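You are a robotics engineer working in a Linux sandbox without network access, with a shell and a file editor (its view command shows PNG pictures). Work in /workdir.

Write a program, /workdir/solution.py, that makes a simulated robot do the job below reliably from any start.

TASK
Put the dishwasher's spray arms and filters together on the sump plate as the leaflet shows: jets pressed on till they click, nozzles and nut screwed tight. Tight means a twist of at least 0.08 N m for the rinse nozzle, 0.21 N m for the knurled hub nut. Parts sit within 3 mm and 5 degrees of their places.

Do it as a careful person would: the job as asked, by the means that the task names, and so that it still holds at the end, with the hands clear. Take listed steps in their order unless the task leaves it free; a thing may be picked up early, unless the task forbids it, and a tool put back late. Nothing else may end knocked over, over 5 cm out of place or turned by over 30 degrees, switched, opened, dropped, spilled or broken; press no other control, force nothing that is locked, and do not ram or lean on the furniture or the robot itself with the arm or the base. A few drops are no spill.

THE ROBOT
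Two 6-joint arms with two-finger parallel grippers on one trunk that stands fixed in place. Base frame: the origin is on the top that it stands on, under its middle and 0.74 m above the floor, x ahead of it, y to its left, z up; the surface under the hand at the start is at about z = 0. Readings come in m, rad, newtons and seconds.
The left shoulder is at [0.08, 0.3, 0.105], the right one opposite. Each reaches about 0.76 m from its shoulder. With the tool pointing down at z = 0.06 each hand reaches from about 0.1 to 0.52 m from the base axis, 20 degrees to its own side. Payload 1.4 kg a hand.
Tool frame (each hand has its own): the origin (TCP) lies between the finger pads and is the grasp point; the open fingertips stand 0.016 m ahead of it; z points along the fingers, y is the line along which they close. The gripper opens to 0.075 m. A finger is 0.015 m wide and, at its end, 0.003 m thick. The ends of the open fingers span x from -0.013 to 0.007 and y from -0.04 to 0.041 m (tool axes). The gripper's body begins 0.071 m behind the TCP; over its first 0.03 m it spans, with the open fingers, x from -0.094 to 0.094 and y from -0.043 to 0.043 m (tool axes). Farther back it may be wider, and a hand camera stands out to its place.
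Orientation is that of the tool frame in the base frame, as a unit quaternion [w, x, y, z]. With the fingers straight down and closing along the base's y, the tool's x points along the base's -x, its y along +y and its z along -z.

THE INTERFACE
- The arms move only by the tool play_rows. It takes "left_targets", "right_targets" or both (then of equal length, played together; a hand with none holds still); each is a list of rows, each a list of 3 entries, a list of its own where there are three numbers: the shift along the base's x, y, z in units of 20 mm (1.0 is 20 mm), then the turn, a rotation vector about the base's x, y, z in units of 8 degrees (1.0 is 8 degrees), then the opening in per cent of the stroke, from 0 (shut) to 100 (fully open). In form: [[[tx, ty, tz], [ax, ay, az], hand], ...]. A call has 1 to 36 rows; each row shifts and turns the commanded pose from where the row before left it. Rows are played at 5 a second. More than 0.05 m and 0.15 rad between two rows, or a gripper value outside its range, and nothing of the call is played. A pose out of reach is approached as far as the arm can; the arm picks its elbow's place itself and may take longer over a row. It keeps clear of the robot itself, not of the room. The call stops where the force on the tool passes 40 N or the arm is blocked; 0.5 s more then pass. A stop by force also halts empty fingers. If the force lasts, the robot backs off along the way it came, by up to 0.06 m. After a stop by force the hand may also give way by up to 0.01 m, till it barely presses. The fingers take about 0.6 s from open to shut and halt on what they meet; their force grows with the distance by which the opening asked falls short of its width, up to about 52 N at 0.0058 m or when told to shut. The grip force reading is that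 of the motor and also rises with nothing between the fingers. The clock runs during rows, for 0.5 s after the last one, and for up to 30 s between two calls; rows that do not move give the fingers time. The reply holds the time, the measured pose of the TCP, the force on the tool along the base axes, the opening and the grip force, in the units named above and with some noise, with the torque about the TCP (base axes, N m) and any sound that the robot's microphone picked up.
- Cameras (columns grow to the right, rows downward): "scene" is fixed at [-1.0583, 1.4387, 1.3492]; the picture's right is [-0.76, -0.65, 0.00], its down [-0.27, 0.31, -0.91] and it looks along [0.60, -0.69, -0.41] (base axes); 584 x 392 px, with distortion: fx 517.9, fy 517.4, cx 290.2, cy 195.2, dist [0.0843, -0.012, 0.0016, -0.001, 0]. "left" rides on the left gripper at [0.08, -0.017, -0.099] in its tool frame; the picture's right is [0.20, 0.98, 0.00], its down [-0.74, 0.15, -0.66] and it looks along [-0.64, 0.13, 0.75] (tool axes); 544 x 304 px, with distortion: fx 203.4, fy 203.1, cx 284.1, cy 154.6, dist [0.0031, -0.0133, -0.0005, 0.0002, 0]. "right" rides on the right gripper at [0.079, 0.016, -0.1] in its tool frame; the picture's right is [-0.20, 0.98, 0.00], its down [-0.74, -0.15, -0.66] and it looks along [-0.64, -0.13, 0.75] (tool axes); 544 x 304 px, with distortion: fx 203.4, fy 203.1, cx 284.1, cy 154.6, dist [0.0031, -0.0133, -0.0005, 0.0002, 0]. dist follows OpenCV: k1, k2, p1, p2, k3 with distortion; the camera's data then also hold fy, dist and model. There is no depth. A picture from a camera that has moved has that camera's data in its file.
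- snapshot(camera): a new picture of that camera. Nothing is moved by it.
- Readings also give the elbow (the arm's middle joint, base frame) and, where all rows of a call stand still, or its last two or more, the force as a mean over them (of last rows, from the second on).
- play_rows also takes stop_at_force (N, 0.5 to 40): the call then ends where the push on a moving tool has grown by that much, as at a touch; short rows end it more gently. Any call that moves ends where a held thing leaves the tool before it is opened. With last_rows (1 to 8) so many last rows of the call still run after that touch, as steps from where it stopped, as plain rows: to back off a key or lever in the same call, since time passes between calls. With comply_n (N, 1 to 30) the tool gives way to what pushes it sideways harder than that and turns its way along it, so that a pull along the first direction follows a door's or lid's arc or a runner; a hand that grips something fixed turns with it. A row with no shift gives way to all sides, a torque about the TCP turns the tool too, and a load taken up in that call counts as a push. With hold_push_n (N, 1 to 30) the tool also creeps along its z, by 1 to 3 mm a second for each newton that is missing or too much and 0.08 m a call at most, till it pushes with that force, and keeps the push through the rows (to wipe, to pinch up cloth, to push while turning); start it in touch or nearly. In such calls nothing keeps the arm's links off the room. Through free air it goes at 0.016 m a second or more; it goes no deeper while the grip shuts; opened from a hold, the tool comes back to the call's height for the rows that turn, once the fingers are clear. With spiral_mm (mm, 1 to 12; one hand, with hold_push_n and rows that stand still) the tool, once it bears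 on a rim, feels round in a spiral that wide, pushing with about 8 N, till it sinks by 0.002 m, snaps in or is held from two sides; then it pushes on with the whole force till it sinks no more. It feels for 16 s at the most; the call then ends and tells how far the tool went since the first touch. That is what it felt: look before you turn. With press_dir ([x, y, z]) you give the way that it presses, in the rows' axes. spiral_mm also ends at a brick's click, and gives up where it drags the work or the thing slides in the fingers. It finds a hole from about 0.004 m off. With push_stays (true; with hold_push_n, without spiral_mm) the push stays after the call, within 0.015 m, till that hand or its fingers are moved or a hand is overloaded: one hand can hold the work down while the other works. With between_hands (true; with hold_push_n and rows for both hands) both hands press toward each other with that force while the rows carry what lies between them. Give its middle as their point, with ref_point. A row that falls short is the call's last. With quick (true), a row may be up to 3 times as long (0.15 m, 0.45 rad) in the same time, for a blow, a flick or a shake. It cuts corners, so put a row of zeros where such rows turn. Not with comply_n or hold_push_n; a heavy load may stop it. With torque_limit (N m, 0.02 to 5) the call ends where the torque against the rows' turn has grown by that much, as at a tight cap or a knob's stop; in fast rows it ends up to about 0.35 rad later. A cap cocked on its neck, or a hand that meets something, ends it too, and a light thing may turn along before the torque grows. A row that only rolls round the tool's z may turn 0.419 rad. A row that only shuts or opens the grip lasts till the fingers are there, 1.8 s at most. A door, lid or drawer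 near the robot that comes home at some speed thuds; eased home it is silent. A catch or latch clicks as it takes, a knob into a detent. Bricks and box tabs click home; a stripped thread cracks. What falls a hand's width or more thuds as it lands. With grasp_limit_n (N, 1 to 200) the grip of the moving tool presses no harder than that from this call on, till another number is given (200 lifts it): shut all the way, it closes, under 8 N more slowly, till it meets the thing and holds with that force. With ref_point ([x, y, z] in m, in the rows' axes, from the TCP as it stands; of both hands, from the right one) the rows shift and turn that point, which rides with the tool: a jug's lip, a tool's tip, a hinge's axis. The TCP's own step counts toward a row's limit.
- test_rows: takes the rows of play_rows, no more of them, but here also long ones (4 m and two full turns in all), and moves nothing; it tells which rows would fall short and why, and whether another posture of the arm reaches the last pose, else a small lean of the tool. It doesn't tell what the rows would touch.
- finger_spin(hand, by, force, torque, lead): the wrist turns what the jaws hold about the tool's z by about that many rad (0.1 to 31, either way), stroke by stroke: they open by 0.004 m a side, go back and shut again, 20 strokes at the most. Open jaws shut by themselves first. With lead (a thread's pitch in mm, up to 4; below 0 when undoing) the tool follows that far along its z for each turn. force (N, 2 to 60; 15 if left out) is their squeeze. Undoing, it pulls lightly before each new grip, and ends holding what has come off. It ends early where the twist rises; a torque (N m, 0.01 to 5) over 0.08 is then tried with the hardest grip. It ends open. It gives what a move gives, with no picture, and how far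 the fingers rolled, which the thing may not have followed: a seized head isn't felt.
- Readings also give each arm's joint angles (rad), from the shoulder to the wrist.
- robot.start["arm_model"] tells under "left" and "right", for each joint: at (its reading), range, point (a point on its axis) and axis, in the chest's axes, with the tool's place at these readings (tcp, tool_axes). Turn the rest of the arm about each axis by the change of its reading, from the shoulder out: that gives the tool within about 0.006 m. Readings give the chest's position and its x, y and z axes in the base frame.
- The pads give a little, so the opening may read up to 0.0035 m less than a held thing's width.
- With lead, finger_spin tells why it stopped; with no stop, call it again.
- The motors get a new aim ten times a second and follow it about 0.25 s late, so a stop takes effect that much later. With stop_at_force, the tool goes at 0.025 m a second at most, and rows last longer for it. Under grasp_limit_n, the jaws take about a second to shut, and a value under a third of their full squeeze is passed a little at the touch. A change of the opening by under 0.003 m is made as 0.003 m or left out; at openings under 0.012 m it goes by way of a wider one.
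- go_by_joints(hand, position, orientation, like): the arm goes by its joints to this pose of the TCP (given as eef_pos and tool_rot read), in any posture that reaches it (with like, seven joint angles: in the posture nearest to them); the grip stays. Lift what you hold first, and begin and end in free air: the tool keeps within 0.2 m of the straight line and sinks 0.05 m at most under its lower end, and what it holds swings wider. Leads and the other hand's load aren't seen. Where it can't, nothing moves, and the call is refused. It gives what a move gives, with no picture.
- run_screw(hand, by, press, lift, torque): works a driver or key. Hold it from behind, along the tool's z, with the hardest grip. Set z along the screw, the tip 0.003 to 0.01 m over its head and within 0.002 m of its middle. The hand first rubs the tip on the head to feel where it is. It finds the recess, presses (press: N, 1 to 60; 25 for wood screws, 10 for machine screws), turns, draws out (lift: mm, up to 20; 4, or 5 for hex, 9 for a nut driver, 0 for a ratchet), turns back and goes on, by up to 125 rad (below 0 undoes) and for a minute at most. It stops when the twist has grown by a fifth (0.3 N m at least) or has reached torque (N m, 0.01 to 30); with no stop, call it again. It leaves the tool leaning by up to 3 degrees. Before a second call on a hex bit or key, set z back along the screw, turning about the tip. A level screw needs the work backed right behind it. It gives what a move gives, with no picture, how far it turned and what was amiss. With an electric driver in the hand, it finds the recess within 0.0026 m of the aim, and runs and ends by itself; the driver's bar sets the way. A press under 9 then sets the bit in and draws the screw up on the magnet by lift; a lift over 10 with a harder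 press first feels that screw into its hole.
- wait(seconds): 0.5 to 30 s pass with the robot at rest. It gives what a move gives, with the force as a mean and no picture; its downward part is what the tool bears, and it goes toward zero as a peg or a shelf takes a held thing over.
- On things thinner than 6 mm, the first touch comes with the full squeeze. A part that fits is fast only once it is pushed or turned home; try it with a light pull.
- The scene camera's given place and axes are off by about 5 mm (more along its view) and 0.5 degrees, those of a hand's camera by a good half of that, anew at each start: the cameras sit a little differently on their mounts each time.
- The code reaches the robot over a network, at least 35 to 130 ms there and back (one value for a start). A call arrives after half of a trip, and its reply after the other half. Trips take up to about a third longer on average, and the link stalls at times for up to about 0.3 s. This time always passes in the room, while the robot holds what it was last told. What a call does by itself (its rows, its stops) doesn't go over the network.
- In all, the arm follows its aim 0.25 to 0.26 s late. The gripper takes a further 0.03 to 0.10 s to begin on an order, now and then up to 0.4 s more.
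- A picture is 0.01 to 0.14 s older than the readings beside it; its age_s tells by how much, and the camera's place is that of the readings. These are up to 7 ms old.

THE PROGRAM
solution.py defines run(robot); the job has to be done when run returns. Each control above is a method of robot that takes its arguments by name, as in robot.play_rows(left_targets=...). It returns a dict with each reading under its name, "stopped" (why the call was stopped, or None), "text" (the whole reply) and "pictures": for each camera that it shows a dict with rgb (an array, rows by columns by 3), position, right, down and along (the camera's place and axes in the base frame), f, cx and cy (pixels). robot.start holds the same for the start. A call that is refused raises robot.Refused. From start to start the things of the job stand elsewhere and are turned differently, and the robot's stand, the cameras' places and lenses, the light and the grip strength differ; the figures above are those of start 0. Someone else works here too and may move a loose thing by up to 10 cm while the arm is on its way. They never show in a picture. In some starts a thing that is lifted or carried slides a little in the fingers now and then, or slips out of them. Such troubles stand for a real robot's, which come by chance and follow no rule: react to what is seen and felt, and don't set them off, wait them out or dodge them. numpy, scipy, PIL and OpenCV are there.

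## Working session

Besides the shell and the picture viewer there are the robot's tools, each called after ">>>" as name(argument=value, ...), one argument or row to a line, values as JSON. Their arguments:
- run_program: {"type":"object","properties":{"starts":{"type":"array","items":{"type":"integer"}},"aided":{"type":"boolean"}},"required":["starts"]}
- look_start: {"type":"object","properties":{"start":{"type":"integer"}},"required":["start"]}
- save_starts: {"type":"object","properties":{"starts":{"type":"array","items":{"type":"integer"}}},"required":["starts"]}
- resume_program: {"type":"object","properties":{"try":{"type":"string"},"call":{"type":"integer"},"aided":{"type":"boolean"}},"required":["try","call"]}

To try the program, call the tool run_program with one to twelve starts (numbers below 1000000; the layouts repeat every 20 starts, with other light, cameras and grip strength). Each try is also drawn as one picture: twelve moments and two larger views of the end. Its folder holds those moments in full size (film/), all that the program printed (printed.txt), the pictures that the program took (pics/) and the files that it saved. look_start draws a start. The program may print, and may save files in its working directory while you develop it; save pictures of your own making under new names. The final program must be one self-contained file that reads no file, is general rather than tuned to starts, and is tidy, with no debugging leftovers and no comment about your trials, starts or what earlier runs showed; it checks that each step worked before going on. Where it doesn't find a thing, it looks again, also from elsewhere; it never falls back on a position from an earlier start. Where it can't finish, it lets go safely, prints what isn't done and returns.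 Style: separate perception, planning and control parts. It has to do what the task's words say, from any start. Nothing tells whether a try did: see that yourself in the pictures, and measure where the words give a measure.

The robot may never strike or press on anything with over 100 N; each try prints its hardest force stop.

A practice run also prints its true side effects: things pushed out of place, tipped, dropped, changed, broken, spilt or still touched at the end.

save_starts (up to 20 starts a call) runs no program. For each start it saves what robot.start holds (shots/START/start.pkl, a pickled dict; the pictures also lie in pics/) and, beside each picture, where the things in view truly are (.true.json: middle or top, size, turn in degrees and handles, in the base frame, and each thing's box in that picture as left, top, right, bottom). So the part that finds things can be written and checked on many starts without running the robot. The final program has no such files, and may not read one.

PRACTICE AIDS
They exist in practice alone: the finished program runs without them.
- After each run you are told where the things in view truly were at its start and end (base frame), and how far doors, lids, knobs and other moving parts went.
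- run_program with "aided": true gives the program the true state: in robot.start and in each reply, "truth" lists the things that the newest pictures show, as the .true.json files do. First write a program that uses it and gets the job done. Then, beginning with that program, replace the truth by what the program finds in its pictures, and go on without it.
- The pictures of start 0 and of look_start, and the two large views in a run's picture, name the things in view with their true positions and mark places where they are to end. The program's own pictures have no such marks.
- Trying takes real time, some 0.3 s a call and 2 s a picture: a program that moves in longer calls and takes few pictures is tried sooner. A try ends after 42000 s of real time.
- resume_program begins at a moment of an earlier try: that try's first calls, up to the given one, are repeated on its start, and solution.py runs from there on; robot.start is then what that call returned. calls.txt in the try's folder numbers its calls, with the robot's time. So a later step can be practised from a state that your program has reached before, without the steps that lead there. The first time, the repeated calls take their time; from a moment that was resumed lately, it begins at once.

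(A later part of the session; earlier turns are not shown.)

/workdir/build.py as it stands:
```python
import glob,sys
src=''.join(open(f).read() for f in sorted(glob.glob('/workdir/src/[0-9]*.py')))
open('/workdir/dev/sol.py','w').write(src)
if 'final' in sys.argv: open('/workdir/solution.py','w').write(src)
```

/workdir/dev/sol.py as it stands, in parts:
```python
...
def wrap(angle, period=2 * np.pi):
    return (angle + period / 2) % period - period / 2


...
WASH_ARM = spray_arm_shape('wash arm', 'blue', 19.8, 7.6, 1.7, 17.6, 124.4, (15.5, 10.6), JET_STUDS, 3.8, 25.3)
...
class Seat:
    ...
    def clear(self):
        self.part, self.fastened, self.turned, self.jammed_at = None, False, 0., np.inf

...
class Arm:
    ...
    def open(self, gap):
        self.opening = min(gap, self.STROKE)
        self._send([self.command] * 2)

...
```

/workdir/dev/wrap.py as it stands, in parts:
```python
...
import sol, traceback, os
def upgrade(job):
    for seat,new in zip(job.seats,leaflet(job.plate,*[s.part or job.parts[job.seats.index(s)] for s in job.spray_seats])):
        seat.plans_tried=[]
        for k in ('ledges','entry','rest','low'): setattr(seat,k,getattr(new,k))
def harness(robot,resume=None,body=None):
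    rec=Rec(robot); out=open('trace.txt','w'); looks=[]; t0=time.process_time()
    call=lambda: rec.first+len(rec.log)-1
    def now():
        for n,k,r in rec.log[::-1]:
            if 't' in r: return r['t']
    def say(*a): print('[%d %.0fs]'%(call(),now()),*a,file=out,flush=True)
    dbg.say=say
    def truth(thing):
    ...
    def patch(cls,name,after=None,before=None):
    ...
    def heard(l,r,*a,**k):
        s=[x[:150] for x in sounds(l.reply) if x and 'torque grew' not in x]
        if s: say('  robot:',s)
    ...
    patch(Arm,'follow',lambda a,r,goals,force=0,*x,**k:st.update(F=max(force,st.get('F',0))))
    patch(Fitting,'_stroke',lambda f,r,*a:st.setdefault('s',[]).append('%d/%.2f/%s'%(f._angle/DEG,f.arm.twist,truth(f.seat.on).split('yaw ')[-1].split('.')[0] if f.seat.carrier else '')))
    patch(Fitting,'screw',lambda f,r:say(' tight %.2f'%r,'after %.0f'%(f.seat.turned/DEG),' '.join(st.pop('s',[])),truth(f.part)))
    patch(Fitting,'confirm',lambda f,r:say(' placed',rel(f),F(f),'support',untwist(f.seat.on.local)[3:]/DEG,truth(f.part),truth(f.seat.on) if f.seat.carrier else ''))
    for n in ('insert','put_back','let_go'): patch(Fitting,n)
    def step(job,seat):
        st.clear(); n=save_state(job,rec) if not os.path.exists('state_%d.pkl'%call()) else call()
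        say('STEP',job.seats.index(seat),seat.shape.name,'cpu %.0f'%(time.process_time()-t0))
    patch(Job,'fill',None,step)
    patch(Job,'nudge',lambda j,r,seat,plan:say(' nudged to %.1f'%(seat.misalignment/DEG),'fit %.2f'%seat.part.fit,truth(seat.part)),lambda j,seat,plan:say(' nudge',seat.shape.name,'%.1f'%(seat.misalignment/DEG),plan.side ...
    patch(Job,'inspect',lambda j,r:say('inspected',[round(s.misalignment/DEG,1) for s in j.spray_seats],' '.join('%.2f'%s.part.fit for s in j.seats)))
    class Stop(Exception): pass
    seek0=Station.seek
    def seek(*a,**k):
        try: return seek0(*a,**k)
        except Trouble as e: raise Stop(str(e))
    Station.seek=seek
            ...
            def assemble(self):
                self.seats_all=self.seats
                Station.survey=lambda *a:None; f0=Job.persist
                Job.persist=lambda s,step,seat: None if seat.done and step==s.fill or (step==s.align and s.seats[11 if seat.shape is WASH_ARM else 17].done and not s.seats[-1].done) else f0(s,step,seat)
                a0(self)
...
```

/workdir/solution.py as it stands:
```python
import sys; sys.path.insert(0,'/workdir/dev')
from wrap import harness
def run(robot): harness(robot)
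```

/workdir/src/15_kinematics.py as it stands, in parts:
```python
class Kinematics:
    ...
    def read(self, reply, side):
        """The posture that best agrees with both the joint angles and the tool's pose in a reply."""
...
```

```bash
cd /workdir && cat src/70_control.py src/80_station.py; cat dev/dbg.py; cat tmp/tr.py
```

```text
# ======================================================================== control

class Link:
    """The robot's interface. Every reading that comes back is passed on to the scene."""

    def __init__(self, robot, scene):
        self.robot, self.scene, self.reply, self.clicks = robot, scene, None, 0
        self._take(robot.start)

    def _take(self, reply):
        self.reply = reply
        self.clicks += 'heard: snap' in reply['text']
        for side, hand in self.scene.hands.items():
            hand.follow(hand.kinematics.read(reply, side), 1000 * reply[side + '_finger_gap'])

    def play(self, side, rows, **options):
        """Plays rows on one arm, and returns why they were cut short, if they were."""
        try:
            self._take(self.robot.play_rows(**{side + '_targets': rows}, **options))
        except self.robot.Refused as refusal:
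            return 'was refused: %s' % refusal
        return self.reply['stopped']

    def picture(self, side):
        return Picture(self.robot.snapshot(camera=side)['pictures'][side])


class Snug(Trouble):
    """A turn ended early because the twist against it rose."""


class Friction:
    """Learns how far each joint trails its command, and how far the command lies from where it is thought to."""

    def __init__(self):
        self.lags = np.array([4.5, 7, 6, 4, 4, 4]) / 1000
        self.covariance = np.diag(np.r_[spread(2, .3), np.full(6, 1.5e-3)] ** 2)

    def expect(self, posture, commands):
        """Where the joints come to rest, and which way each last slid."""
        ways = np.zeros(6)
        for command in commands:
            reached = posture.clip(command - self.lags, command + self.lags)
            ways, posture = np.where(reached == posture, ways, np.sign(reached - posture)), reached
        return posture, ways

    def doubt(self, deviation):
        self.covariance += np.diag(np.r_[deviation, np.full(6, 1.5e-4)] ** 2)

    def learn(self, jacobian, ways, miss):
        """Takes in by how much the joints missed, and returns the error of the commanded pose."""
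        rows = np.hstack([np.linalg.inv(jacobian), -np.diag(ways)]) * np.abs(ways)[:, None]
        expected = rows @ self.covariance @ rows.T + np.eye(6) * 1.8e-3 ** 2
        surprise = max(1, (miss * np.abs(ways)) @ np.linalg.solve(expected, miss * np.abs(ways)) / 16)
        gain = self.covariance @ rows.T @ np.linalg.inv(expected) / surprise
        self.covariance -= gain @ rows @ self.covariance
        change = gain @ miss
        self.lags = (self.lags + change[6:]).clip(.001, .016)
        return change[:3], change[3:6]


class Arm:
    """Moves one soft arm, leading each joint by as much as its friction holds it back."""

    STIFFNESS = np.array([80, 80, 80, 10, 10, 10]) * 1000     # in newton millimetres a radian
    STROKE = 75.

    def __init__(self, link, side):
        self.link, self.side, self.hand = link, side, link.scene.hands[side]
        self.kinematics, self.friction = self.hand.kinematics, Friction()
        self.command, self.opening = self.kinematics.tool(self.posture), self.STROKE

    @property
    def posture(self):
        return self.hand.joints.posture

    @property
    def tool(self):
        return self.hand.tool.pose()

    @property
    def twist(self):
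        """The torque against turning clockwise about the upright axis, in newton metres."""
        return self.link.reply[self.side + '_torque'][2]

    def _send(self, commands, **options):
        """Plays a row, or as many as it takes, for each commanded pose."""
        rows = []
        for command in commands:
            shift, turn = difference(command, self.command)
            count = int(max(length(shift) / 48, length(turn) / .145)) + 1
            rows += count * [[(shift / count / 20).tolist(), (turn / count / (8 * DEG)).tolist(),
                              self.opening / self.STROKE * 100]]
            self.command = command
        for first in range(0, len(rows), 36):
            stop = self.link.play(self.side, rows[first:first + 36], **options)
            if stop:
                self.command = self.kinematics.tool(self.posture)
                self.friction.doubt(spread(3, .5))
                raise (Snug if 'torque grew' in stop else Trouble)('the %s arm %s' % (self.side, stop))

    def play(self, postures, free=True, **options):
        """Commands these postures, and returns how far the tool ends from where friction alone would leave it."""
        expected, ways = self.friction.expect(self.posture, postures)
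        self.friction.doubt(spread(1, .1) * np.sqrt(.02 + length(expected - self.posture)))
        self._send(list(self.kinematics.tool(np.array(postures))), **options)
        reached = self.kinematics.tool(self.posture)
        if free:
            jacobian = self.kinematics.jacobian(self.posture, reached[:3, 3])
            self.command = moved(self.command, *self.friction.learn(jacobian, ways, self.posture - expected))
        return reached[:3, 3] - self.kinematics.tool(expected)[:3, 3]

    def _led(self, posture, start):
        return posture + self.friction.lags * np.clip((posture - start) / .0015, -1, 1)

    def travel(self, postures, stride=35.):
        """Passes through the postures and eases into the last."""
        commands = [self.posture]
        for posture in postures:
            start, end = commands[-1], self._led(posture, commands[-1])
            tools = self.kinematics.tool(np.linspace(start, end, 9))
            shift = length(np.diff(tools[:, :3, 3], axis=0)).max() * 8
            turn = length(rotation_vector(tools[1:, :3, :3] @ np.swapaxes(tools[:-1, :3, :3], 1, 2))).max() * 8
            commands += list(np.linspace(start, end, int(max(shift / stride, turn / .125)) + 2)[1:])
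        last, before = commands.pop(), commands[-1]
        self.play(commands[1:] + [before + share * (last - before) for share in (.65, .92, 1)])

    def posture_for(self, goal, near):
        """The readings for a goal, or for nearly that pose if it lies just beyond a joint's limit."""
        posture, margin = self.hand.posture_for(goal, near)
        if margin < -4 * DEG:
            raise Trouble('the %s arm cannot reach far enough' % self.side)
        return posture.clip(*(self.kinematics.limits + np.array([.6, -.6]) * DEG).T)

    def follow(self, goals, force=0., free=False, **options):
        """Takes the tool through these poses, a row for each, while its pads push down with the force."""
        postures = [self.posture] + [self.posture_for(goal, self.posture) for goal in goals]
        commands = []
        for i, posture in enumerate(postures[1:]):
            true = posture + self.hand.joints.offsets
            jacobian = self.kinematics.jacobian(true, transform(self.kinematics.tool(true), PAD))
            commands.append(self._led(posture, postures[max(0, i - 2)]) - force * jacobian[2] / self.STIFFNESS)
        return self.play(commands + commands[-1:], free, **options)

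    def glide(self, goal, stride=8., free=True, **options):
        """Moves the tool straight to the goal; returns the miss as `play` does."""
        start = self.tool
        shift, turn = difference(goal, start)
        shares = np.linspace(0, 1, int(max(length(shift) / stride, length(turn) / .1)) + 2)[1:]
        return self.follow([moved(start, share * shift, share * turn) for share in shares], free=free, **options)

    def settle(self, goal, tolerance=.4, tries=6, free=True):
        """Brings the pads to within the tolerance of the goal, sideways, and about twice that in height."""
        for _ in range(tries):
            miss = transform(self.tool, PAD) - transform(goal, PAD)
            if length(miss * [1, 1, .4]) < tolerance and length(difference(goal, self.tool)[1]) < 1.5 * tolerance * DEG:
                break
            self.glide(goal, free=free)

    def open(self, gap):
        self.opening = min(gap, self.STROKE)
        self._send([self.command] * 2)

    def shut(self):
        self.opening = 0.
        self._send([self.command] * 3)

    def relax(self):
        """Stops pressing on whatever the tool touches."""
        self.play([self.posture] * 2, free=False)

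    def lift(self, height):
        """Rises straight up by the height, or by as much of it as the arm can reach."""
        goals = np.array([shifted(self.tool, share * height * UP) for share in (1, .8, .6, .4, .2)])
        margins = self.hand.posture_for(goals, np.tile(self.posture, (len(goals), 1)))[1]
        for goal in goals[margins > -2 * DEG][:1]:
            self.glide(goal, 12., free=False)


# ======================================================================== the job: looking and getting about

SHIFTED = spread((6, 6, 0), (0, 0, 4))          # how far a thing may have been pushed on the table
TIPPED = spread((1, .5, 1), (.5, 4, 1))         # how far a spray arm may give way under a part
SLID = spread((3, .1, 3), (.3, 5, .3))          # how far a part may have slid between the pads


class Station:
    """The two arms, and what they know of the things on the table."""

    MIDDLE = np.array([310., 0, 0])     # of the table between the two arms

    def __init__(self, robot):
        self.scene = Scene(robot.start)
        self.link, self.planner = Link(robot, self.scene), Planner(self.scene)
        self.arms = {side: Arm(self.link, side) for side in self.scene.hands}
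        for side, hand in self.scene.hands.items():
            self.scene.observe(Picture(robot.start['pictures'][side]), hand)

    def go(self, arm, goal):
        arm.travel(self.planner.path(arm.hand, arm.posture_for(goal, None)))
        if length(arm.tool[:3, 3] - goal[:3, 3]) > 20:
            raise Trouble('the %s arm did not get to its goal' % arm.side)

    def park(self, arm):
        outward = np.sign(arm.kinematics.base[1])
        goal = tool_pose(arm.kinematics.base + [120, 150 * outward, 95], 50 * DEG * outward, 20 * DEG)
        if length(arm.tool[:3, 3] - goal[:3, 3]) > 30:
            self.go(arm, goal)

    def use(self, side):
        """One arm, once the other is out of its way."""
        self.park(self.arms['left' if side == 'right' else 'right'])
        return self.arms[side]

    def look(self, arm, attempts=1):
        picture = self.link.picture(arm.side)
        self.scene.observe(picture, arm.hand, attempts)
        return picture

    def shows(self, picture, arm, thing, deviation):
        """Whether the picture bears out that the thing is in its place, or within the deviation of it."""
        if thing.fit < .27:
            self.scene.reconsider(picture, arm.hand, thing, deviation)
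        return thing.fit > .17

    def level(self, seat, turn=0., doubt=5.):
        """Takes the spray arm on this seat to be at rest, and to have turned by about so much.

        It lies level, except that a nozzle at only one end of the rinse arm may weigh that end down.
        """
        load = sum(thing.local[0, 3] for thing in self.scene.things if thing.parent is seat.part)
        droop = 3 * np.sign(load) * (seat.shape is RINSE_ARM and abs(load) > 80)
        where = upright(*seat.local[:3, 3], yaw_of(seat.part.local) + turn) @ pose(rotation([0, droop * DEG, 0]))
        self.scene.put(seat.part, seat.on, where, spread(.3, (.3, .3 + .7 * abs(droop), doubt)))

    def shows_spray_arm(self, picture, arm, seat):
        """Whether the picture shows the spray arm on this seat, however far it has turned."""
        if seat.part.fit < .33 or not seat.part.seen:
            view, turns = View(picture, arm.hand, seat.part.place, 0), np.arange(-90, 90, 1.5) * DEG
            before, fit, where = self.scene.remember(), seat.part.fit * bool(seat.part.seen), seat.part.pose()
            matches = [view.rate(seat.shape, upright(*where[:3, 3], yaw_of(where) + turn)) for turn in turns]
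            self.level(seat, turns[np.argmax([match * share ** .3 for match, share in matches] * np.cos(turns / 2))], 2.)
            self.scene.observe(picture, arm.hand, 2)
            if seat.part.fit < fit:
                self.scene.recall(before)
        return seat.part.fit > .22 and seat.part.seen > 0

    def tour(self, arm, point):
        """Pictures of a point, from one side after another."""
        if arm.opening:
            arm.open(arm.STROKE)
        for goal in self.planner.views(arm.hand, point):
            try:
                self.go(arm, goal)
            except Trouble:
                continue
            yield self.link.picture(arm.side)

    def find_base(self, arm, thing, centre, radius, unmoved=False):
        """Finds the plate or a tray, and checks it from a second side."""
        tour = self.tour(arm, centre)
        if not any(anchor(View(picture, arm.hand, centre, radius), thing, unmoved) for picture in islice(tour, 6)):
            raise Trouble('the %s is not to be found' % thing.shape.name)
        for picture in islice(tour, 1):
            self.scene.observe(picture, arm.hand, 2)

    def _views(self, centre, radius, count):
        arm, views = self.use('left' if centre[1] > 0 else 'right'), []
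        for picture in islice(self.tour(arm, centre), count):
            self.scene.observe(picture, arm.hand, 2)
            views.append(View(picture, arm.hand, centre, radius))
        return views

    def seek(self, things, spots, radius=130):
        """Looks for missing things around these spots first, and then all over the table."""
        elsewhere = [np.array([x, y, 0.]) for x in (220, 400) for y in range(-540, 541, 180)]
        elsewhere.sort(key=lambda point: length(np.array(spots) - point).min())
        for centres, radius, count in [(spots, radius, 4)] + [([point], 130, 3) for point in elsewhere]:
            views = [view for centre in centres for view in self._views(centre * [1, 1, 0], radius, count)]
            identify(self.scene, views, things)
            things = [thing for thing in things if thing not in self.scene.things]
            if not things:
                return
        raise Trouble('not to be found: ' + ', '.join(thing.shape.name for thing in things))

    def survey(self, plate, parts):
        """Finds the plate, the tray on either side of it, and the parts."""
        trays = []
        for side, outward in (('left', 1), ('right', -1)):
            arm = self.use(side)
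            self.find_base(arm, plate, plate.place if trays else self.MIDDLE, 200, unmoved=bool(trays))
            trays.insert(0, Thing(self.scene, TRAY))
            self.find_base(arm, trays[0], plate.place + [0, 310 * outward, 0], 150)
        self.seek(parts, [tray.place for tray in trays], 200)
        across = trays[1].place - trays[0].place
        self.planner.keep_out = LEAFLET, upright(*trays[0].place + across / 2, np.arctan2(-across[0], across[1]))
import sys; sys.path.insert(0,'/workdir/dev'); sys.path.insert(0,'/workdir/tmp')
import pickle, time
from sol import *
np.set_printoptions(suppress=True,linewidth=200,precision=2)
SH={s.name:s for s in (PLATE,CUP,PIPE,BUSH,WASH_ARM,SLEEVE,RINSE_ARM,COLLAR,NUT,JET,NOZZLE)}
def overlay(scene,pic,hand,things=None,s=3,crop=None):
    im=cv2.resize(pic.rgb[:,:,::-1].astype('u1'),None,fx=s,fy=s,interpolation=cv2.INTER_CUBIC)
    for t,si in scene._sights(pic,hand,scene.things if things is None else things,np.zeros(scene.size)).items():
        for p in pic.project(si.points): cv2.circle(im,tuple(np.round(((p+.5)*s-.5)*16).astype(int)),12,(0,0,255),-1,cv2.LINE_AA,4)
    if crop: im=im[crop[1]*s:crop[3]*s,crop[0]*s:crop[2]*s]
    return im
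def truth_pose(t):
    c=np.array(t['centre'])*1e3; s=SH[t['name']]
    return upright(c[0],c[1],t['foot_top_z'][0]*1e3,np.radians(t['yaw']+(90 if s is PLATE else 0)))
def feed(scene,r):
    for h,H in scene.hands.items(): H.follow(H.kinematics.read(r,h),1e3*r[h+'_finger_gap'])
class Rec:
    def __init__(s,robot):
        s.robot=robot; s.start=robot.start; s.log=[('start',{},s.strip(robot.start))]; s.Refused=robot.Refused
    def strip(s,r):
        r=dict(r); r['pictures']={k:{a:b for a,b in v.items() if a!='rgb'} for k,v in r.get('pictures',{}).items()}; return r
    def __getattr__(s,n):
        def f(**k):
            r=getattr(s.robot,n)(**k); s.log.append((n,k,s.strip(r))); return r
        return f
    def save(s): pickle.dump(s.log,open('log.pkl','wb'))
def load_log(run,start=None):
    import glob
    d=glob.glob(f'/workdir/runs/{int(run):03d}_start'+('*' if start is None else str(start)))[0]; log=pickle.load(open(d+'/log.pkl','rb'))
    files=sorted(f for f in glob.glob(d+'/pics/*.png') if '/000_' not in f); k=0
    snaps=[x for x in log[1:] if x[2]['pictures']]; files=[f for f in files if 'scene' not in f]
    for h,p in log[0][2]['pictures'].items(): p['file']=f'{d}/pics/000_{h}.png'
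    for x,f in zip(snaps[::-1],files[::-1]):
        for h,p in x[2]['pictures'].items(): p['file']=f; assert h in f,(h,f)
    return log
def with_rgb(r):
    r=dict(r); r['pictures']={h:{**p,'rgb':cv2.imread(p['file'])[:,:,::-1]} for h,p in r['pictures'].items()}; return r
def all_truth(n):
    import json,glob
    return json.load(open(f'/workdir/shots/{n}/pics/000_scene.true.json'))['things']
def union_truth(n):
    import json
    out=[]
    for c in ('scene','left','right'):
        for t in json.load(open(f'/workdir/shots/{n%20}/pics/000_{c}.true.json'))['things']:
            if t['name'] in SH and not any(u['name']==t['name'] and np.allclose(u['centre'],t['centre'],atol=.004) for u in out): out.append(t)
    return out
def truth_scene(sc,n):
    for t in union_truth(n):
        s=SH[t['name']]; sc.things.append(Thing(sc,s,None,truth_pose(t),spread((1,1,.2),(.1,.1,1 if s.period else .01))))
    for t in sc.things:
        if t.shape is PLATE: return t
def seats_of(plate,wash,rinse):
    S=[Seat(CUP,plate,upright(*a,PLATE_FLOOR),13) for a in SEATS]+[Seat(PIPE,plate,upright(*SOCKET,PLATE_FLOOR),20)]
    def ring(s,z,yaw=0): return Seat(s,plate,upright(0,0,z,yaw),SPINDLE_TOP-z)
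    S+=[ring(BUSH,52),ring(WASH_ARM,64,90*DEG)]
    S+=[Seat(JET,wash,upright(k*x,0,17),8) for k in (1,-1) for x in JET_STUDS]
    S+=[ring(SLEEVE,81),ring(RINSE_ARM,105,35*DEG)]
    S+=[Seat(NOZZLE,rinse,upright(k*x,0,14),8) for k in (1,-1) for x in NOZZLE_STUDS]
    return S+[ring(COLLAR,121),ring(NUT,129)]
def tell(job,thing,ref=None):
    """estimate vs truth of the nearest thing of that name in the last reply"""
    T=[t for t in job.link.robot.log[-1][2].get('truth',[]) if t['name']==thing.shape.name]
    if not T: return 'no truth'
    t=min(T,key=lambda t:length(np.array(t['centre'][:2])*1e3-thing.place[:2]))
    return 'true %s z%s yaw %s tilt %s'%(np.array(t['centre'][:2])*1e3,np.array(t['foot_top_z'])*1e3,t['yaw'],t['tilt'])
def sounds(r):
    known=('t:','left_','right_','chest','head','left joints','right joints')
    return [l for l in r['text'].split('\n') if not l.startswith(known)]
import sol as _sol
_G={id(v):k for k,v in vars(_sol).items() if isinstance(v,(Shape,))}
class _P(pickle.Pickler):
    def persistent_id(s,o):
        if isinstance(o,Rec): return 'rec'
        if isinstance(o,Shape): return _G.get(id(o))
def save_state(state,rec,name=None):
    n=rec.first+len(rec.log)-1
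    _P(open('state_%d.pkl'%n,'wb')).dump(state); return n
def load_state(run,n,rec,start='*'):
    import glob
    class U(pickle.Unpickler):
        def persistent_load(s,k): return rec if k=='rec' else getattr(_sol,k)
    if rec: rec.first=n
    return U(open(glob.glob('/workdir/runs/%03d_start%s/state_%d.pkl'%(run,start,n))[0],'rb')).load()
Rec.first=0
def trace_looks():
    look0=Job.look
    def look(job,arm,*a,**k):
        p=look0(job,arm,*a,**k); rec=job.link.robot; sc=job.scene
        cv2.imwrite('o%03d.jpg'%(rec.first+len(rec.log)-1),overlay(sc,p,arm.hand,sc.things+[arm.hand.fingers],2)[::-1,::-1]); return p
    Job.look=look
def replay(run,start=None):
    """yields (index,name,args,reply,picture or None)"""
    import glob,os
    d=glob.glob('/workdir/runs/%03d_start%s'%(run,'*' if start is None else start))[0]; log=pickle.load(open(d+'/log.pkl','rb'))
    files=sorted((f for f in glob.glob(d+'/pics/*.png') if '/000_' not in f and 'scene' not in f),key=lambda f:int(os.path.basename(f).split('_')[0]))
    n=sum(x[0]=='snapshot' for x in log); files=iter(files[len(files)-n:])
    for i,(name,k,r) in enumerate(log):
        yield i,name,k,r,(Picture({**r['pictures'][k['camera']],'rgb':cv2.imread(next(files))[:,:,::-1]}) if name=='snapshot' else None)
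def tray_truth(n):
    T=union_truth(n); out={}
    for side,nom,ref in (('left',(350,290),(450,345)),('right',(350,-330),(445,-335))):
        c=[t for t in T if t['name']=='filter cup' and (t['centre'][1]>0)==(side=='left')][0]
        out[side]=np.array(c['centre'][:2])*1e3+(rotation([0,0,np.radians(c['yaw']+90)])[:2,:2]@(np.array(nom)-ref))
    return out
def first_scene(run,s):
    import glob
    d=glob.glob('/workdir/runs/%03d_start%d'%(run,s))[0]; st=pickle.load(open(d+'/log.pkl','rb'))[0][2]
    st['pictures']={h:{**p,'rgb':cv2.imread(f'{d}/pics/000_{h}.png')[:,:,::-1]} for h,p in st['pictures'].items()}
    sc=Scene(st); feed(sc,st)
    for h,H in sc.hands.items(): sc.observe(Picture(st['pictures'][h]),H,[H.fingers])
    return sc
"""tr.py run [starts]: the unusual lines of the traces"""
import sys,glob,re
run=int(sys.argv[1]); ds=sorted(glob.glob('/workdir/runs/%03d_*'%run),key=lambda d:int(d.split('start')[-1]))
for d in ds:
    s=d.split('start')[-1]
    if sys.argv[2:] and s not in sys.argv[2:]: continue
    print('== start',s); step=''; last=''; n=0; feel=0; aims=0; out=[]
    for l in open(d+'/trace.txt'):
        l=l.rstrip()
        m=re.search(r'STEP (\d+)',l)
        if m: step=m[1]; aims=0
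        if ' aim ' in l: aims+=1
        if 'feel round' in l and step!='18': feel+=1
        key=re.sub(r'^\[.*?\]','',l)
        if re.search("TROUBLE|CRASH|STOP|thud|crack|lowered False|spray scan|reconsidered|'grip', 'grip'|END|inspected|nudged|identify [34] ",l) or 'robot:' in l and 'snap' not in l:
            if key==last: continue
            last=key; l=re.sub(r' +',' ',l); l=re.sub(r'; the commanded pose.*','',l); l=re.sub(r'\(true.*?yaw (\S+) tilt (\S+)\)',r'(y\1 t\2)',l); l=re.sub(r' \d+s\]',']',l)
            print('s'+step,l[:135])
    print('   feels',feel)
```

```bash
cd /workdir && cat > tmp/e30.py <<'EOF'
from ed1 import *
import re
p='/workdir/dev/wrap.py'; s=open(p).read()
a=s.index('def upgrade'); b=s.index('def harness')
s=s[:a]+s[b:]
s=s.replace("if x and 'torque grew' not in x]","if x and 'torque grew' not in x and 'stops so far' not in x.lower()]")
s=s.replace("""    def step(job,seat):
        st.clear();""","""    def step(job,seat,what):
        if seat.part and (what=='fill' or seat.fastened) or what=='fasten' and not seat.part: return
        st.clear();""")
s=s.replace("seat.shape.name,'cpu %.0f'","seat.shape.name,what,'cpu %.0f'")
s=s.replace("patch(Job,'fill',None,step)","patch(Job,'fill',None,lambda j,s:step(j,s,'fill')); patch(Job,'fasten',None,lambda j,s:step(j,s,'fasten'))")
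s=s.replace("            upgrade(job)\n","")
s=s.replace("None if seat.done and step==s.fill or (step==s.align and s.seats[11 if seat.shape is WASH_ARM else 17].done and not s.seats[-1].done)","None if (step==s.align and s.seats[11 if seat.shape is WASH_ARM else 17].fastened and not s.seats[-1].fastened)")
open(p,'w').write(s)
EOF
cd tmp && python3 e30.py && cd .. && python3 build.py && grep -h "stops so far" runs/024_start18/trace.txt | head -3; cat tmp/ed1.py; df -h /workdir | tail -1; du -sh runs
```

```text
[776 1286s]   robot: ['stops so far: 1, the hardest at 40 N', 'stopped in row 2 (right hand): the force on the tool passed its limit at 40 N (the readings are from after the stop); the commanded pose is now the me']
[777 1295s]   robot: ['stops so far: 1, the hardest at 40 N']
[778 1296s]   robot: ['stops so far: 1, the hardest at 40 N']
import re
def sub(f,a,b,n=1):
    p='/workdir/src/'+f; s=open(p).read()
    assert s.count(a)>=1,(f,a)
    assert n==0 or s.count(a)==n,(f,a,s.count(a))
    open(p,'w').write(s.replace(a,b))
def between(f,a,b,new):
    p='/workdir/src/'+f; s=open(p).read(); i=s.index(a); j=s.index(b,i) if b else len(s)
    open(p,'w').write(s[:i]+new+s[j:])
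/dev/vda        252G  3.9G   78G   5% /
2.1G	runs
```

>>> run_program(
  starts=[3,10,14,17,18,8],
  aided=true,
)

```text
start 3: the program ran to its end; ended at 2154 s after 1375 calls; force stops 0; side effects: none; picture: runs/025_start3/film.png
truly, at the start (base frame, m): sump plate middle [0.332, -0.01, 0.07], turned -90.0 degrees; filter cup middle [0.45, 0.345, 0.025], turned -90.0 degrees; filter cup middle [0.445, -0.335, 0.025], turned -90.0 degrees; overflow pipe middle [0.445, -0.402, 0.051], turned -90.0 degrees; bearing bush middle [0.388, 0.368, 0.01], turned -90.0 degrees; wash arm middle [0.35, 0.228, 0.017], turned 0.0 degrees; spacer sleeve middle [0.386, 0.289, 0.016], turned 28.0 degrees; rinse arm middle [0.35, -0.265, 0.015], turned 0.0 degrees; top collar middle [0.36, -0.342, 0.008], turned -90.0 degrees; knurled hub nut middle [0.36, -0.404, 0.012], turned -90.0 degrees; wash jet middle [0.242, 0.37, 0.013], turned -90.0 degrees; wash jet middle [0.242, 0.315, 0.013], turned -90.0 degrees; wash jet middle [0.288, 0.37, 0.013], turned -90.0 degrees; wash jet middle [0.288, 0.315, 0.013], turned -90.0 degrees; wash jet middle [0.334, 0.37, 0.013], turned -90.0 degrees; wash jet middle [0.334, 0.315, 0.013], turned -90.0 degrees
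truly, at the end (base frame, m): sump plate middle [0.332, -0.01, 0.07], turned -90.0 degrees; filter cup middle [0.296, 0.061, 0.029], turned -103.0 degrees; filter cup middle [0.295, -0.083, 0.029], turned -89.0 degrees; overflow pipe middle [0.388, -0.143, 0.055], turned -51.0 degrees; bearing bush middle [0.332, -0.01, 0.058], turned -158.0 degrees; wash arm middle [0.332, -0.011, 0.077], turned -91.0 degrees; spacer sleeve middle [0.332, -0.01, 0.094], turned -9.0 degrees; rinse arm middle [0.332, -0.011, 0.117], turned 36.0 degrees; top collar middle [0.331, -0.01, 0.125], turned -46.0 degrees; knurled hub nut middle [0.332, -0.01, 0.137], turned -8.0 degrees; wash jet middle [0.334, 0.1, 0.09], turned -159.0 degrees; wash jet middle [0.333, 0.034, 0.09], turned -159.0 degrees; wash jet middle [0.333, 0.067, 0.09], turned -148.0 degrees; wash jet middle [0.33, -0.122, 0.09], turned -149.0 degrees; rinse nozzle middle [0.285, -0.045, 0.128], turned 33.0 degrees; rinse nozzle middle [0.246, -0.073, 0.128], turned -27.0 degrees
Trying again, because the rinse arm is not where it was.
The rinse nozzle is tight at 0.35 N m.
The rinse nozzle is tight at 0.21 N m.
The rinse nozzle is tight at 0.20 N m.
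The rinse nozzle is tight at 0.29 N m.
The knurled hub nut is tight at 0.35 N m.
Everything is fitted.

start 10: the program ran to its end; ended at 1990 s after 1206 calls; force stops 0; side effects: none; picture: runs/025_start10/film.png
truly, at the start (base frame, m): sump plate middle [0.286, -0.155, 0.07], turned -92.0 degrees; filter cup middle [0.411, 0.202, 0.025], turned -91.0 degrees; filter cup middle [0.392, -0.478, 0.025], turned -91.0 degrees; overflow pipe middle [0.39, -0.545, 0.051], turned -91.0 degrees; bearing bush middle [0.349, 0.226, 0.01], turned -91.0 degrees; wash arm middle [0.308, 0.087, 0.017], turned -1.0 degrees; spacer sleeve middle [0.344, 0.147, 0.016], turned -76.0 degrees; rinse arm middle [0.298, -0.406, 0.015], turned -1.0 degrees; top collar middle [0.337, -0.501, 0.008], turned -174.0 degrees; knurled hub nut middle [0.305, -0.545, 0.012], turned -91.0 degrees; wash jet middle [0.203, 0.231, 0.013], turned -91.0 degrees; wash jet middle [0.202, 0.176, 0.013], turned -91.0 degrees; wash jet middle [0.249, 0.23, 0.013], turned -91.0 degrees; wash jet middle [0.248, 0.175, 0.013], turned -91.0 degrees; wash jet middle [0.295, 0.229, 0.013], turned -91.0 degrees; wash jet middle [0.294, 0.174, 0.013], turned -91.0 degrees
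truly, at the end (base frame, m): sump plate middle [0.286, -0.155, 0.07], turned -92.0 degrees; filter cup middle [0.248, -0.226, 0.029], turned -116.0 degrees; filter cup middle [0.252, -0.082, 0.029], turned -14.0 degrees; overflow pipe middle [0.339, -0.289, 0.055], turned -63.0 degrees; wash arm middle [0.286, -0.155, 0.077], turned 87.0 degrees; spacer sleeve middle [0.286, -0.155, 0.094], turned -95.0 degrees; rinse arm middle [0.285, -0.155, 0.117], turned 32.0 degrees; top collar middle [0.286, -0.155, 0.125], turned -115.0 degrees; knurled hub nut middle [0.286, -0.155, 0.137], turned 8.0 degrees; wash jet middle [0.281, -0.233, 0.09], turned -151.0 degrees; wash jet middle [0.288, -0.11, 0.09], turned -139.0 degrees; wash jet middle [0.283, -0.2, 0.09], turned -154.0 degrees; wash jet middle [0.29, -0.077, 0.09], turned -122.0 degrees; wash jet middle [0.292, -0.045, 0.09], turned -154.0 degrees; wash jet middle [0.28, -0.266, 0.09], turned -143.0 degrees; rinse nozzle middle [0.375, -0.099, 0.128], turned 19.0 degrees
The rinse nozzle is tight at 0.25 N m.
The rinse nozzle is tight at 0.20 N m.
The rinse nozzle is tight at 0.19 N m.
The rinse nozzle is tight at 0.21 N m.
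The knurled hub nut is tight at 0.37 N m.
Everything is fitted.

start 14: the program ran to its end; ended at 2110 s after 1347 calls; force stops 0; side effects: none; picture: runs/025_start14/film.png
truly, at the start (base frame, m): sump plate middle [0.32, -0.02, 0.07], turned -90.0 degrees; filter cup middle [0.45, 0.345, 0.025], turned -90.0 degrees; filter cup middle [0.445, -0.335, 0.025], turned -90.0 degrees; overflow pipe middle [0.445, -0.402, 0.051], turned -90.0 degrees; bearing bush middle [0.388, 0.368, 0.01], turned -90.0 degrees; wash arm middle [0.35, 0.228, 0.017], turned 0.0 degrees; spacer sleeve middle [0.388, 0.308, 0.016], turned -90.0 degrees; rinse arm middle [0.35, -0.265, 0.015], turned 0.0 degrees; top collar middle [0.38, -0.349, 0.008], turned -45.0 degrees; knurled hub nut middle [0.36, -0.404, 0.012], turned -90.0 degrees; wash jet middle [0.242, 0.37, 0.013], turned -90.0 degrees; wash jet middle [0.242, 0.315, 0.013], turned -90.0 degrees; wash jet middle [0.288, 0.37, 0.013], turned -90.0 degrees; wash jet middle [0.288, 0.315, 0.013], turned -90.0 degrees; wash jet middle [0.334, 0.37, 0.013], turned -90.0 degrees; wash jet middle [0.334, 0.315, 0.013], turned -90.0 degrees
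truly, at the end (base frame, m): sump plate middle [0.32, -0.02, 0.07], turned -90.0 degrees; filter cup middle [0.284, 0.052, 0.029], turned -103.0 degrees; filter cup middle [0.284, -0.092, 0.029], turned -87.0 degrees; overflow pipe middle [0.378, -0.152, 0.055], turned -50.0 degrees; bearing bush middle [0.32, -0.02, 0.058], turned -160.0 degrees; wash arm middle [0.32, -0.02, 0.077], turned -91.0 degrees; spacer sleeve middle [0.321, -0.02, 0.094], turned -138.0 degrees; rinse arm middle [0.32, -0.021, 0.117], turned 36.0 degrees; top collar middle [0.32, -0.02, 0.125], turned 3.0 degrees; knurled hub nut middle [0.32, -0.02, 0.137], turned -8.0 degrees; wash jet middle [0.322, 0.091, 0.09], turned -148.0 degrees; wash jet middle [0.318, -0.131, 0.09], turned -163.0 degrees; wash jet middle [0.321, 0.058, 0.09], turned -137.0 degrees; wash jet middle [0.321, 0.025, 0.09], turned -123.0 degrees; rinse nozzle middle [0.273, -0.054, 0.128], turned 33.0 degrees; rinse nozzle middle [0.407, 0.041, 0.129], turned 105.0 degrees
Trying again, because the wash jet did not click.
Trying again, because the rinse nozzle jams before it is home.
The rinse nozzle is tight at 0.23 N m.
The rinse nozzle is tight at 0.25 N m.
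The rinse nozzle is tight at 0.23 N m.
The rinse nozzle is tight at 0.18 N m.
The knurled hub nut is tight at 0.39 N m.
Everything is fitted.

start 17: the program ran to its end; ended at 2041 s after 1231 calls; force stops 0; side effects: none; picture: runs/025_start17/film.png
truly, at the start (base frame, m): sump plate middle [0.337, -0.11, 0.07], turned -89.0 degrees; filter cup middle [0.453, 0.251, 0.025], turned -90.0 degrees; filter cup middle [0.445, -0.429, 0.025], turned -90.0 degrees; overflow pipe middle [0.445, -0.496, 0.051], turned -90.0 degrees; bearing bush middle [0.391, 0.274, 0.01], turned -90.0 degrees; wash arm middle [0.352, 0.135, 0.017], turned 0.0 degrees; spacer sleeve middle [0.391, 0.214, 0.016], turned -90.0 degrees; rinse arm middle [0.35, -0.358, 0.015], turned 0.0 degrees; top collar middle [0.36, -0.435, 0.008], turned -90.0 degrees; knurled hub nut middle [0.36, -0.497, 0.012], turned -90.0 degrees; wash jet middle [0.245, 0.277, 0.013], turned -90.0 degrees; wash jet middle [0.291, 0.277, 0.013], turned -90.0 degrees; wash jet middle [0.337, 0.277, 0.013], turned -90.0 degrees; wash jet middle [0.361, 0.178, 0.013], turned -60.0 degrees; rinse nozzle middle [0.245, -0.435, 0.013], turned -90.0 degrees; rinse nozzle middle [0.245, -0.495, 0.013], turned -90.0 degrees
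truly, at the end (base frame, m): sump plate middle [0.337, -0.11, 0.07], turned -89.0 degrees; filter cup middle [0.303, -0.182, 0.029], turned -142.0 degrees; filter cup middle [0.3, -0.039, 0.029], turned -28.0 degrees; overflow pipe middle [0.396, -0.24, 0.055], turned -45.0 degrees; bearing bush middle [0.337, -0.109, 0.058], turned -150.0 degrees; wash arm middle [0.337, -0.11, 0.077], turned -90.0 degrees; spacer sleeve middle [0.338, -0.11, 0.094], turned -139.0 degrees; rinse arm middle [0.337, -0.11, 0.117], turned 37.0 degrees; top collar middle [0.337, -0.11, 0.125], turned -30.0 degrees; knurled hub nut middle [0.337, -0.11, 0.137], turned -15.0 degrees; wash jet middle [0.337, 0.001, 0.09], turned -147.0 degrees; wash jet middle [0.337, -0.032, 0.09], turned -135.0 degrees; wash jet middle [0.337, -0.065, 0.09], turned -125.0 degrees; wash jet middle [0.338, -0.221, 0.09], turned -116.0 degrees; rinse nozzle middle [0.422, -0.047, 0.128], turned 20.0 degrees; rinse nozzle middle [0.252, -0.173, 0.128], turned 24.0 degrees
The rinse nozzle is tight at 0.22 N m.
The rinse nozzle is tight at 0.28 N m.
The rinse nozzle is tight at 0.24 N m.
The rinse nozzle is tight at 0.28 N m.
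The knurled hub nut is tight at 0.41 N m.
Everything is fitted.

start 18: the program ran to its end; ended at 2282 s after 1351 calls; force stops 0; side effects: none; picture: runs/025_start18/film.png
truly, at the start (base frame, m): sump plate middle [0.333, -0.023, 0.07], turned -91.0 degrees; filter cup middle [0.45, 0.345, 0.025], turned -90.0 degrees; filter cup middle [0.445, -0.335, 0.025], turned -90.0 degrees; overflow pipe middle [0.445, -0.402, 0.051], turned -90.0 degrees; bearing bush middle [0.388, 0.368, 0.01], turned -90.0 degrees; wash arm middle [0.35, 0.228, 0.017], turned 0.0 degrees; spacer sleeve middle [0.388, 0.308, 0.016], turned -90.0 degrees; rinse arm middle [0.35, -0.265, 0.015], turned 0.0 degrees; top collar middle [0.381, -0.35, 0.008], turned -177.0 degrees; knurled hub nut middle [0.36, -0.404, 0.012], turned -90.0 degrees; wash jet middle [0.242, 0.37, 0.013], turned -90.0 degrees; wash jet middle [0.242, 0.315, 0.013], turned -90.0 degrees; wash jet middle [0.288, 0.37, 0.013], turned -90.0 degrees; wash jet middle [0.288, 0.315, 0.013], turned -90.0 degrees; wash jet middle [0.334, 0.37, 0.013], turned -90.0 degrees; wash jet middle [0.374, 0.272, 0.013], turned -179.0 degrees
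truly, at the end (base frame, m): sump plate middle [0.333, -0.023, 0.07], turned -91.0 degrees; filter cup middle [0.298, 0.049, 0.029], turned -103.0 degrees; filter cup middle [0.296, -0.095, 0.029], turned -89.0 degrees; overflow pipe middle [0.388, -0.156, 0.055], turned -50.0 degrees; wash arm middle [0.334, -0.023, 0.077], turned -92.0 degrees; spacer sleeve middle [0.333, -0.024, 0.094], turned -110.0 degrees; rinse arm middle [0.334, -0.024, 0.117], turned 38.0 degrees; top collar middle [0.333, -0.024, 0.125], turned -117.0 degrees; knurled hub nut middle [0.333, -0.023, 0.137], turned -8.0 degrees; wash jet middle [0.338, 0.088, 0.09], turned -141.0 degrees; wash jet middle [0.33, -0.134, 0.09], turned -146.0 degrees; wash jet middle [0.336, 0.055, 0.09], turned -153.0 degrees; wash jet middle [0.335, 0.022, 0.09], turned 150.0 degrees; rinse nozzle middle [0.25, -0.089, 0.128], turned 34.0 degrees; rinse nozzle middle [0.417, 0.041, 0.128], turned -27.0 degrees; rinse nozzle middle [0.379, 0.012, 0.128], turned -22.0 degrees
Trying again, because the bearing bush is not where it was.
Trying again, because the rinse arm is not where it was.
Trying again, because the rinse arm is not where it was.
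The rinse nozzle is tight at 0.32 N m.
The rinse nozzle is tight at 0.22 N m.
The rinse nozzle is tight at 0.19 N m.
The rinse nozzle is tight at 0.24 N m.
The knurled hub nut is tight at 0.36 N m.
Everything is fitted.

start 8: the program ran to its end; ended at 2109 s after 1248 calls; force stops 0; side effects: none; picture: runs/025_start8/film.png
truly, at the start (base frame, m): sump plate middle [0.333, 0.045, 0.07], turned -88.0 degrees; filter cup middle [0.45, 0.395, 0.025], turned -90.0 degrees; filter cup middle [0.445, -0.285, 0.025], turned -90.0 degrees; overflow pipe middle [0.445, -0.352, 0.051], turned -90.0 degrees; bearing bush middle [0.388, 0.418, 0.01], turned -90.0 degrees; wash arm middle [0.35, 0.278, 0.017], turned 0.0 degrees; spacer sleeve middle [0.388, 0.358, 0.016], turned -90.0 degrees; rinse arm middle [0.35, -0.215, 0.015], turned 0.0 degrees; top collar middle [0.36, -0.292, 0.008], turned -90.0 degrees; knurled hub nut middle [0.36, -0.354, 0.012], turned -90.0 degrees; wash jet middle [0.288, 0.42, 0.013], turned -90.0 degrees; wash jet middle [0.288, 0.365, 0.013], turned -90.0 degrees; wash jet middle [0.334, 0.42, 0.013], turned -90.0 degrees; wash jet middle [0.334, 0.365, 0.013], turned -90.0 degrees; rinse nozzle middle [0.3, -0.292, 0.013], turned -90.0 degrees; rinse nozzle middle [0.3, -0.352, 0.013], turned -90.0 degrees
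truly, at the end (base frame, m): sump plate middle [0.333, 0.045, 0.07], turned -88.0 degrees; filter cup middle [0.294, 0.117, 0.029], turned -101.0 degrees; filter cup middle [0.299, -0.028, 0.029], turned -88.0 degrees; overflow pipe middle [0.393, -0.085, 0.055], turned -51.0 degrees; bearing bush middle [0.333, 0.045, 0.058], turned -154.0 degrees; wash arm middle [0.332, 0.045, 0.077], turned -90.0 degrees; spacer sleeve middle [0.333, 0.045, 0.094], turned -145.0 degrees; rinse arm middle [0.333, 0.045, 0.117], turned 36.0 degrees; top collar middle [0.333, 0.045, 0.125], turned -44.0 degrees; knurled hub nut middle [0.333, 0.045, 0.137], turned -57.0 degrees; wash jet middle [0.333, -0.033, 0.09], turned -164.0 degrees; wash jet middle [0.332, 0.156, 0.09], turned -117.0 degrees; wash jet middle [0.333, -0.066, 0.09], turned -171.0 degrees; wash jet middle [0.332, 0.09, 0.09], turned -147.0 degrees; wash jet middle [0.332, 0.123, 0.09], turned -133.0 degrees; rinse nozzle middle [0.286, 0.011, 0.128], turned -87.0 degrees
Trying again, because the wash jet is not where it was.
Trying again, because the rinse arm is not where it was.
Trying again, because the rinse arm is not where it was.
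The rinse nozzle is tight at 0.24 N m.
The rinse nozzle is tight at 0.22 N m.
The rinse nozzle is tight at 0.20 N m.
The rinse nozzle is tight at 0.21 N m.
The knurled hub nut is tight at 0.39 N m.
Everything is fitted.
```

```bash
cd /workdir && python3 tmp/tr.py 25
```

```text
== start 3
s3 [159] lowered False, deepen 3.0
s4 [205] lowered False, deepen 1.1
s10 [536] nudged to 0.9 fit 0.48 (y-91.0 t0)
s14 [653] spray scan False 0.08/0.20 0.2 -> 0.08/0.20 0.2 (y33.0 t5)
s14 [653] TROUBLE in insert : the rinse arm is not where it was
s14 [678] spray scan True 0.28/0.33 0.6 -> 0.28/0.33 0.6 (y33.0 t5)
s14 [695] lowered False, deepen 1.2
s16 [930] lowered False, deepen 0.9
s17 [1138] lowered False, deepen 1.9
s18 [1312] inspected [np.float64(5.3), np.float64(1.8)] 0.38 0.41 0.56 0.28 0.54 0.47 0.50 0.50 0.55 0.53 0.50 0.53 0.43 0.30 0.38 0.29 0.3
s18 [1326] nudged to 3.0 fit 0.44 (y-93.0 t0)
s18 [1337] nudged to 1.9 fit 0.44 (y-92.0 t0)
s18 [1350] nudged to 1.7 fit 0.46 (y-91.0 t0)
s18 [1361] nudged to 1.1 fit 0.42 (y-91.0 t0)
s18 [1364] spray scan True 0.11/0.25 1.6 -> 0.37/0.26 -2.5 (y37.0 t0)
s18 [1374] nudged to -1.2 fit 0.29 (y36.0 t0)
s18 [1375] END cpu 219
   feels 7
== start 8
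s3 [120] reconsidered wash jet 0.03->0.55 [-0.03 -2.38 0.13 -0. -0.01 0.03]
s8 [342] TROUBLE in _check_part : the wash jet is not where it was
s8 [354] identify 4 views: jet(273,343)
s12 [538] reconsidered rinse arm 0.17->0.37 [-2.19 0.07 -1.57 0.06 0.79 -0.14]
s14 [606] spray scan False 0.11/0.18 -0.5 -> 0.11/0.18 -0.5 (y36.0 t5)
s14 [606] TROUBLE in insert : the rinse arm is not where it was
s14 [632] spray scan False 0.18/0.23 -0.3 -> 0.18/0.23 -0.3 (y36.0 t5)
s14 [632] TROUBLE in insert : the rinse arm is not where it was
s16 [968] took ['0.42/1.00', '0.45/1.00', 'grip', 'grip'] gap 15.9 fit 0.43 in hand [ 3.98 -0.24 18.16]
s16 [1056] nudged to 0.7 fit 0.38 (y36.0 t0)
s17 [1078] lowered False, deepen 1.8
s18 [1103] reconsidered knurled hub nut 0.35->0.48 [-0.72 0.28 0.2 -0.51 -1.68 0.01]
s18 [1247] inspected [np.float64(0.4), np.float64(-0.5)] 0.16 0.34 0.51 0.05 0.47 0.56 0.50 0.49 0.24 0.34 0.44 0.46 0.37 0.32 0.32 0.39 0.
s18 [1248] END cpu 216
   feels 1
== start 10
s0 [47] reconsidered filter cup 0.26->0.53 [-0.68 -1.48 -0.07 -0.01 -0.03 0.02]
s3 [130] reconsidered wash jet -0.02->0.73 [ 0.12 -5.81 0.17 -0.01 -0. 0.01]
s3 [160] lowered False, deepen 1.4
s5 [211] reconsidered wash jet 0.01->0.76 [ 0.57 -4.93 0.19 -0. 0.01 0.02]
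s5 [235] lowered False, deepen 1.7
s10 [468] reconsidered wash jet 0.26->0.50 [-0.89 -2.21 -0. -0. 0. -0.05]
s10 [530] nudged to -0.8 fit 0.61 (y89.0 t0)
s16 [1003] spray scan True 0.30/0.31 2.0 -> 0.30/0.31 2.0 (y31.0 t0)
s16 [1011] nudged to 0.7 fit 0.39 (y32.0 t0)
s18 [1056] lowered False, deepen 1.7
s18 [1197] spray scan True 0.32/0.55 -1.0 -> 0.32/0.55 -1.4 (y32.0 t0)
s18 [1205] inspected [np.float64(0.5), np.float64(-0.2)] 0.31 0.44 0.49 0.43 0.51 0.43 0.51 0.47 0.55 0.54 0.56 0.41 0.40 0.32 0.47 0.23 0.
s18 [1206] END cpu 195
   feels 4
== start 14
s [37] TROUBLE in go : there is no free way for the left hand
s3 [114] reconsidered bearing bush 0.25->0.39 [ 1.06 1.38 0.04 0.01 -0.01 -0. ]
s4 [163] took ['0.49/0.76', '0.45/0.76', 'grip', 'grip'] gap 37.6 fit 0.42 in hand [ 3.87 0.04 18.62]
s8 [395] TROUBLE in press : the wash jet did not click
s10 [535] nudged to 1.2 fit 0.47 (y-91.0 t0)
s12 [568] reconsidered rinse arm 0.19->0.43 [ 2.27 -1.21 -0.01 -0. -0. 0.23]
s14 [643] spray scan True 0.29/0.25 -0.3 -> 0.35/0.24 -0.3 (y35.0 t6)
s14 [657] lowered False, deepen -1.8
s14 [671] lowered False, deepen 0.7
s14 [685] lowered False, deepen 0.8
s13 [760] TROUBLE in screw : the rinse nozzle jams before it is home
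s17 [1114] lowered False, deepen 1.2
s18 [1287] inspected [np.float64(5.3), np.float64(1.7)] 0.38 0.40 0.55 0.22 0.52 0.45 0.48 0.37 0.35 0.40 0.48 0.37 0.38 0.34 0.42 0.20 0.2
s18 [1298] nudged to 1.9 fit 0.44 (y-92.0 t0)
s18 [1312] nudged to 1.8 fit 0.45 (y-92.0 t0)
s18 [1323] nudged to 1.6 fit 0.45 (y-91.0 t0)
s18 [1335] nudged to 1.4 fit 0.44 (y-91.0 t0)
s18 [1338] spray scan True 0.07/0.25 1.7 -> 0.36/0.27 -2.8 (y38.0 t0)
s18 [1346] nudged to -0.7 fit 0.31 (y36.0 t0)
s18 [1347] END cpu 212
   feels 6
== start 17
s1 [94] lowered False, deepen 3.0
s3 [163] lowered False, deepen 2.1
s10 [510] robot: ['heard: pop']
s10 [526] nudged to 0.6 fit 0.48 (y-90.0 t0)
s16 [828] reconsidered rinse nozzle -0.02->0.44 [-0.44 0.78 -5.16 1.84 1.05 0.21]
s17 [1024] lowered False, deepen 1.5
s18 [1195] inspected [np.float64(5.0), np.float64(1.8)] 0.35 0.45 0.57 0.25 0.49 0.30 0.37 0.36 0.57 0.57 0.57 0.57 0.46 0.34 0.36 0.32 0.3
s18 [1206] nudged to 2.1 fit 0.44 (y-91.0 t0)
s18 [1218] nudged to 0.9 fit 0.43 (y-90.0 t0)
s18 [1221] spray scan True 0.13/0.30 1.8 -> 0.35/0.34 -2.5 (y39.0 t0)
s18 [1230] nudged to -0.6 fit 0.37 (y37.0 t0)
s18 [1231] END cpu 194
   feels 7
== start 18
s [11] TROUBLE in go : there is no free way for the left hand
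s [51] identify 3 views: rinse nozzle MISSING
s [74] identify 3 views: noz(302,-340)
s3 [152] TROUBLE in _check_part : the bearing bush is not where it was
s3 [164] identify 4 views: bus(436,338)
s6 [322] robot: ['heard: pop']
s14 [636] spray scan False 0.16/0.20 0.8 -> 0.16/0.20 0.8 (y33.0 t4)
s14 [636] TROUBLE in insert : the rinse arm is not where it was
s14 [661] spray scan False 0.20/0.12 0.8 -> 0.20/0.12 0.8 (y33.0 t4)
s14 [661] TROUBLE in insert : the rinse arm is not where it was
s14 [690] spray scan True 0.23/0.30 0.8 -> 0.23/0.30 0.8 (y33.0 t4)
s14 [799] spray scan True 0.30/0.77 -2.8 -> 0.31/0.77 -2.8 (y36.0 t0)
s14 [812] spray scan True 0.32/0.78 -1.8 -> 0.32/0.77 -1.7 (y36.0 t0)
s14 [818] spray scan True 0.33/0.76 -1.4 -> 0.33/0.76 -1.4 (y35.0 t0)
s14 [830] spray scan True 0.33/0.76 -0.3 -> 0.33/0.76 -0.3 (y34.0 t0)
s14 [836] spray scan True 0.32/0.77 -1.5 -> 0.32/0.77 -1.5 (y36.0 t0)
s16 [919] spray scan True 0.30/0.33 9.3 -> 0.31/0.33 9.3 (y26.0 t0)
s16 [1038] spray scan True 0.31/0.60 -2.7 -> 0.32/0.60 -2.7 (y35.0 t0)
s16 [1082] spray scan True 0.32/0.61 3.2 -> 0.32/0.61 3.2 (y30.0 t0)
s16 [1085] spray scan True 0.25/0.40 3.2 -> 0.36/0.39 4.4 (y30.0 t0)
s16 [1093] nudged to 0.3 fit 0.35 (y34.0 t0)
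s18 [1315] spray scan True 0.32/0.38 0.3 -> 0.32/0.38 0.3 (y34.0 t0)
s18 [1317] inspected [np.float64(5.4), np.float64(0.4)] 0.24 0.41 0.56 0.04 0.36 0.49 0.51 0.54 0.18 0.26 0.36 0.46 0.34 0.34 0.38 0.31 0.2
s18 [1328] nudged to 2.6 fit 0.44 (y-93.0 t0)
s18 [1339] nudged to 1.6 fit 0.43 (y-92.0 t0)
s18 [1350] nudged to 1.5 fit 0.43 (y-92.0 t0)
s18 [1351] END cpu 235
   feels 4
```

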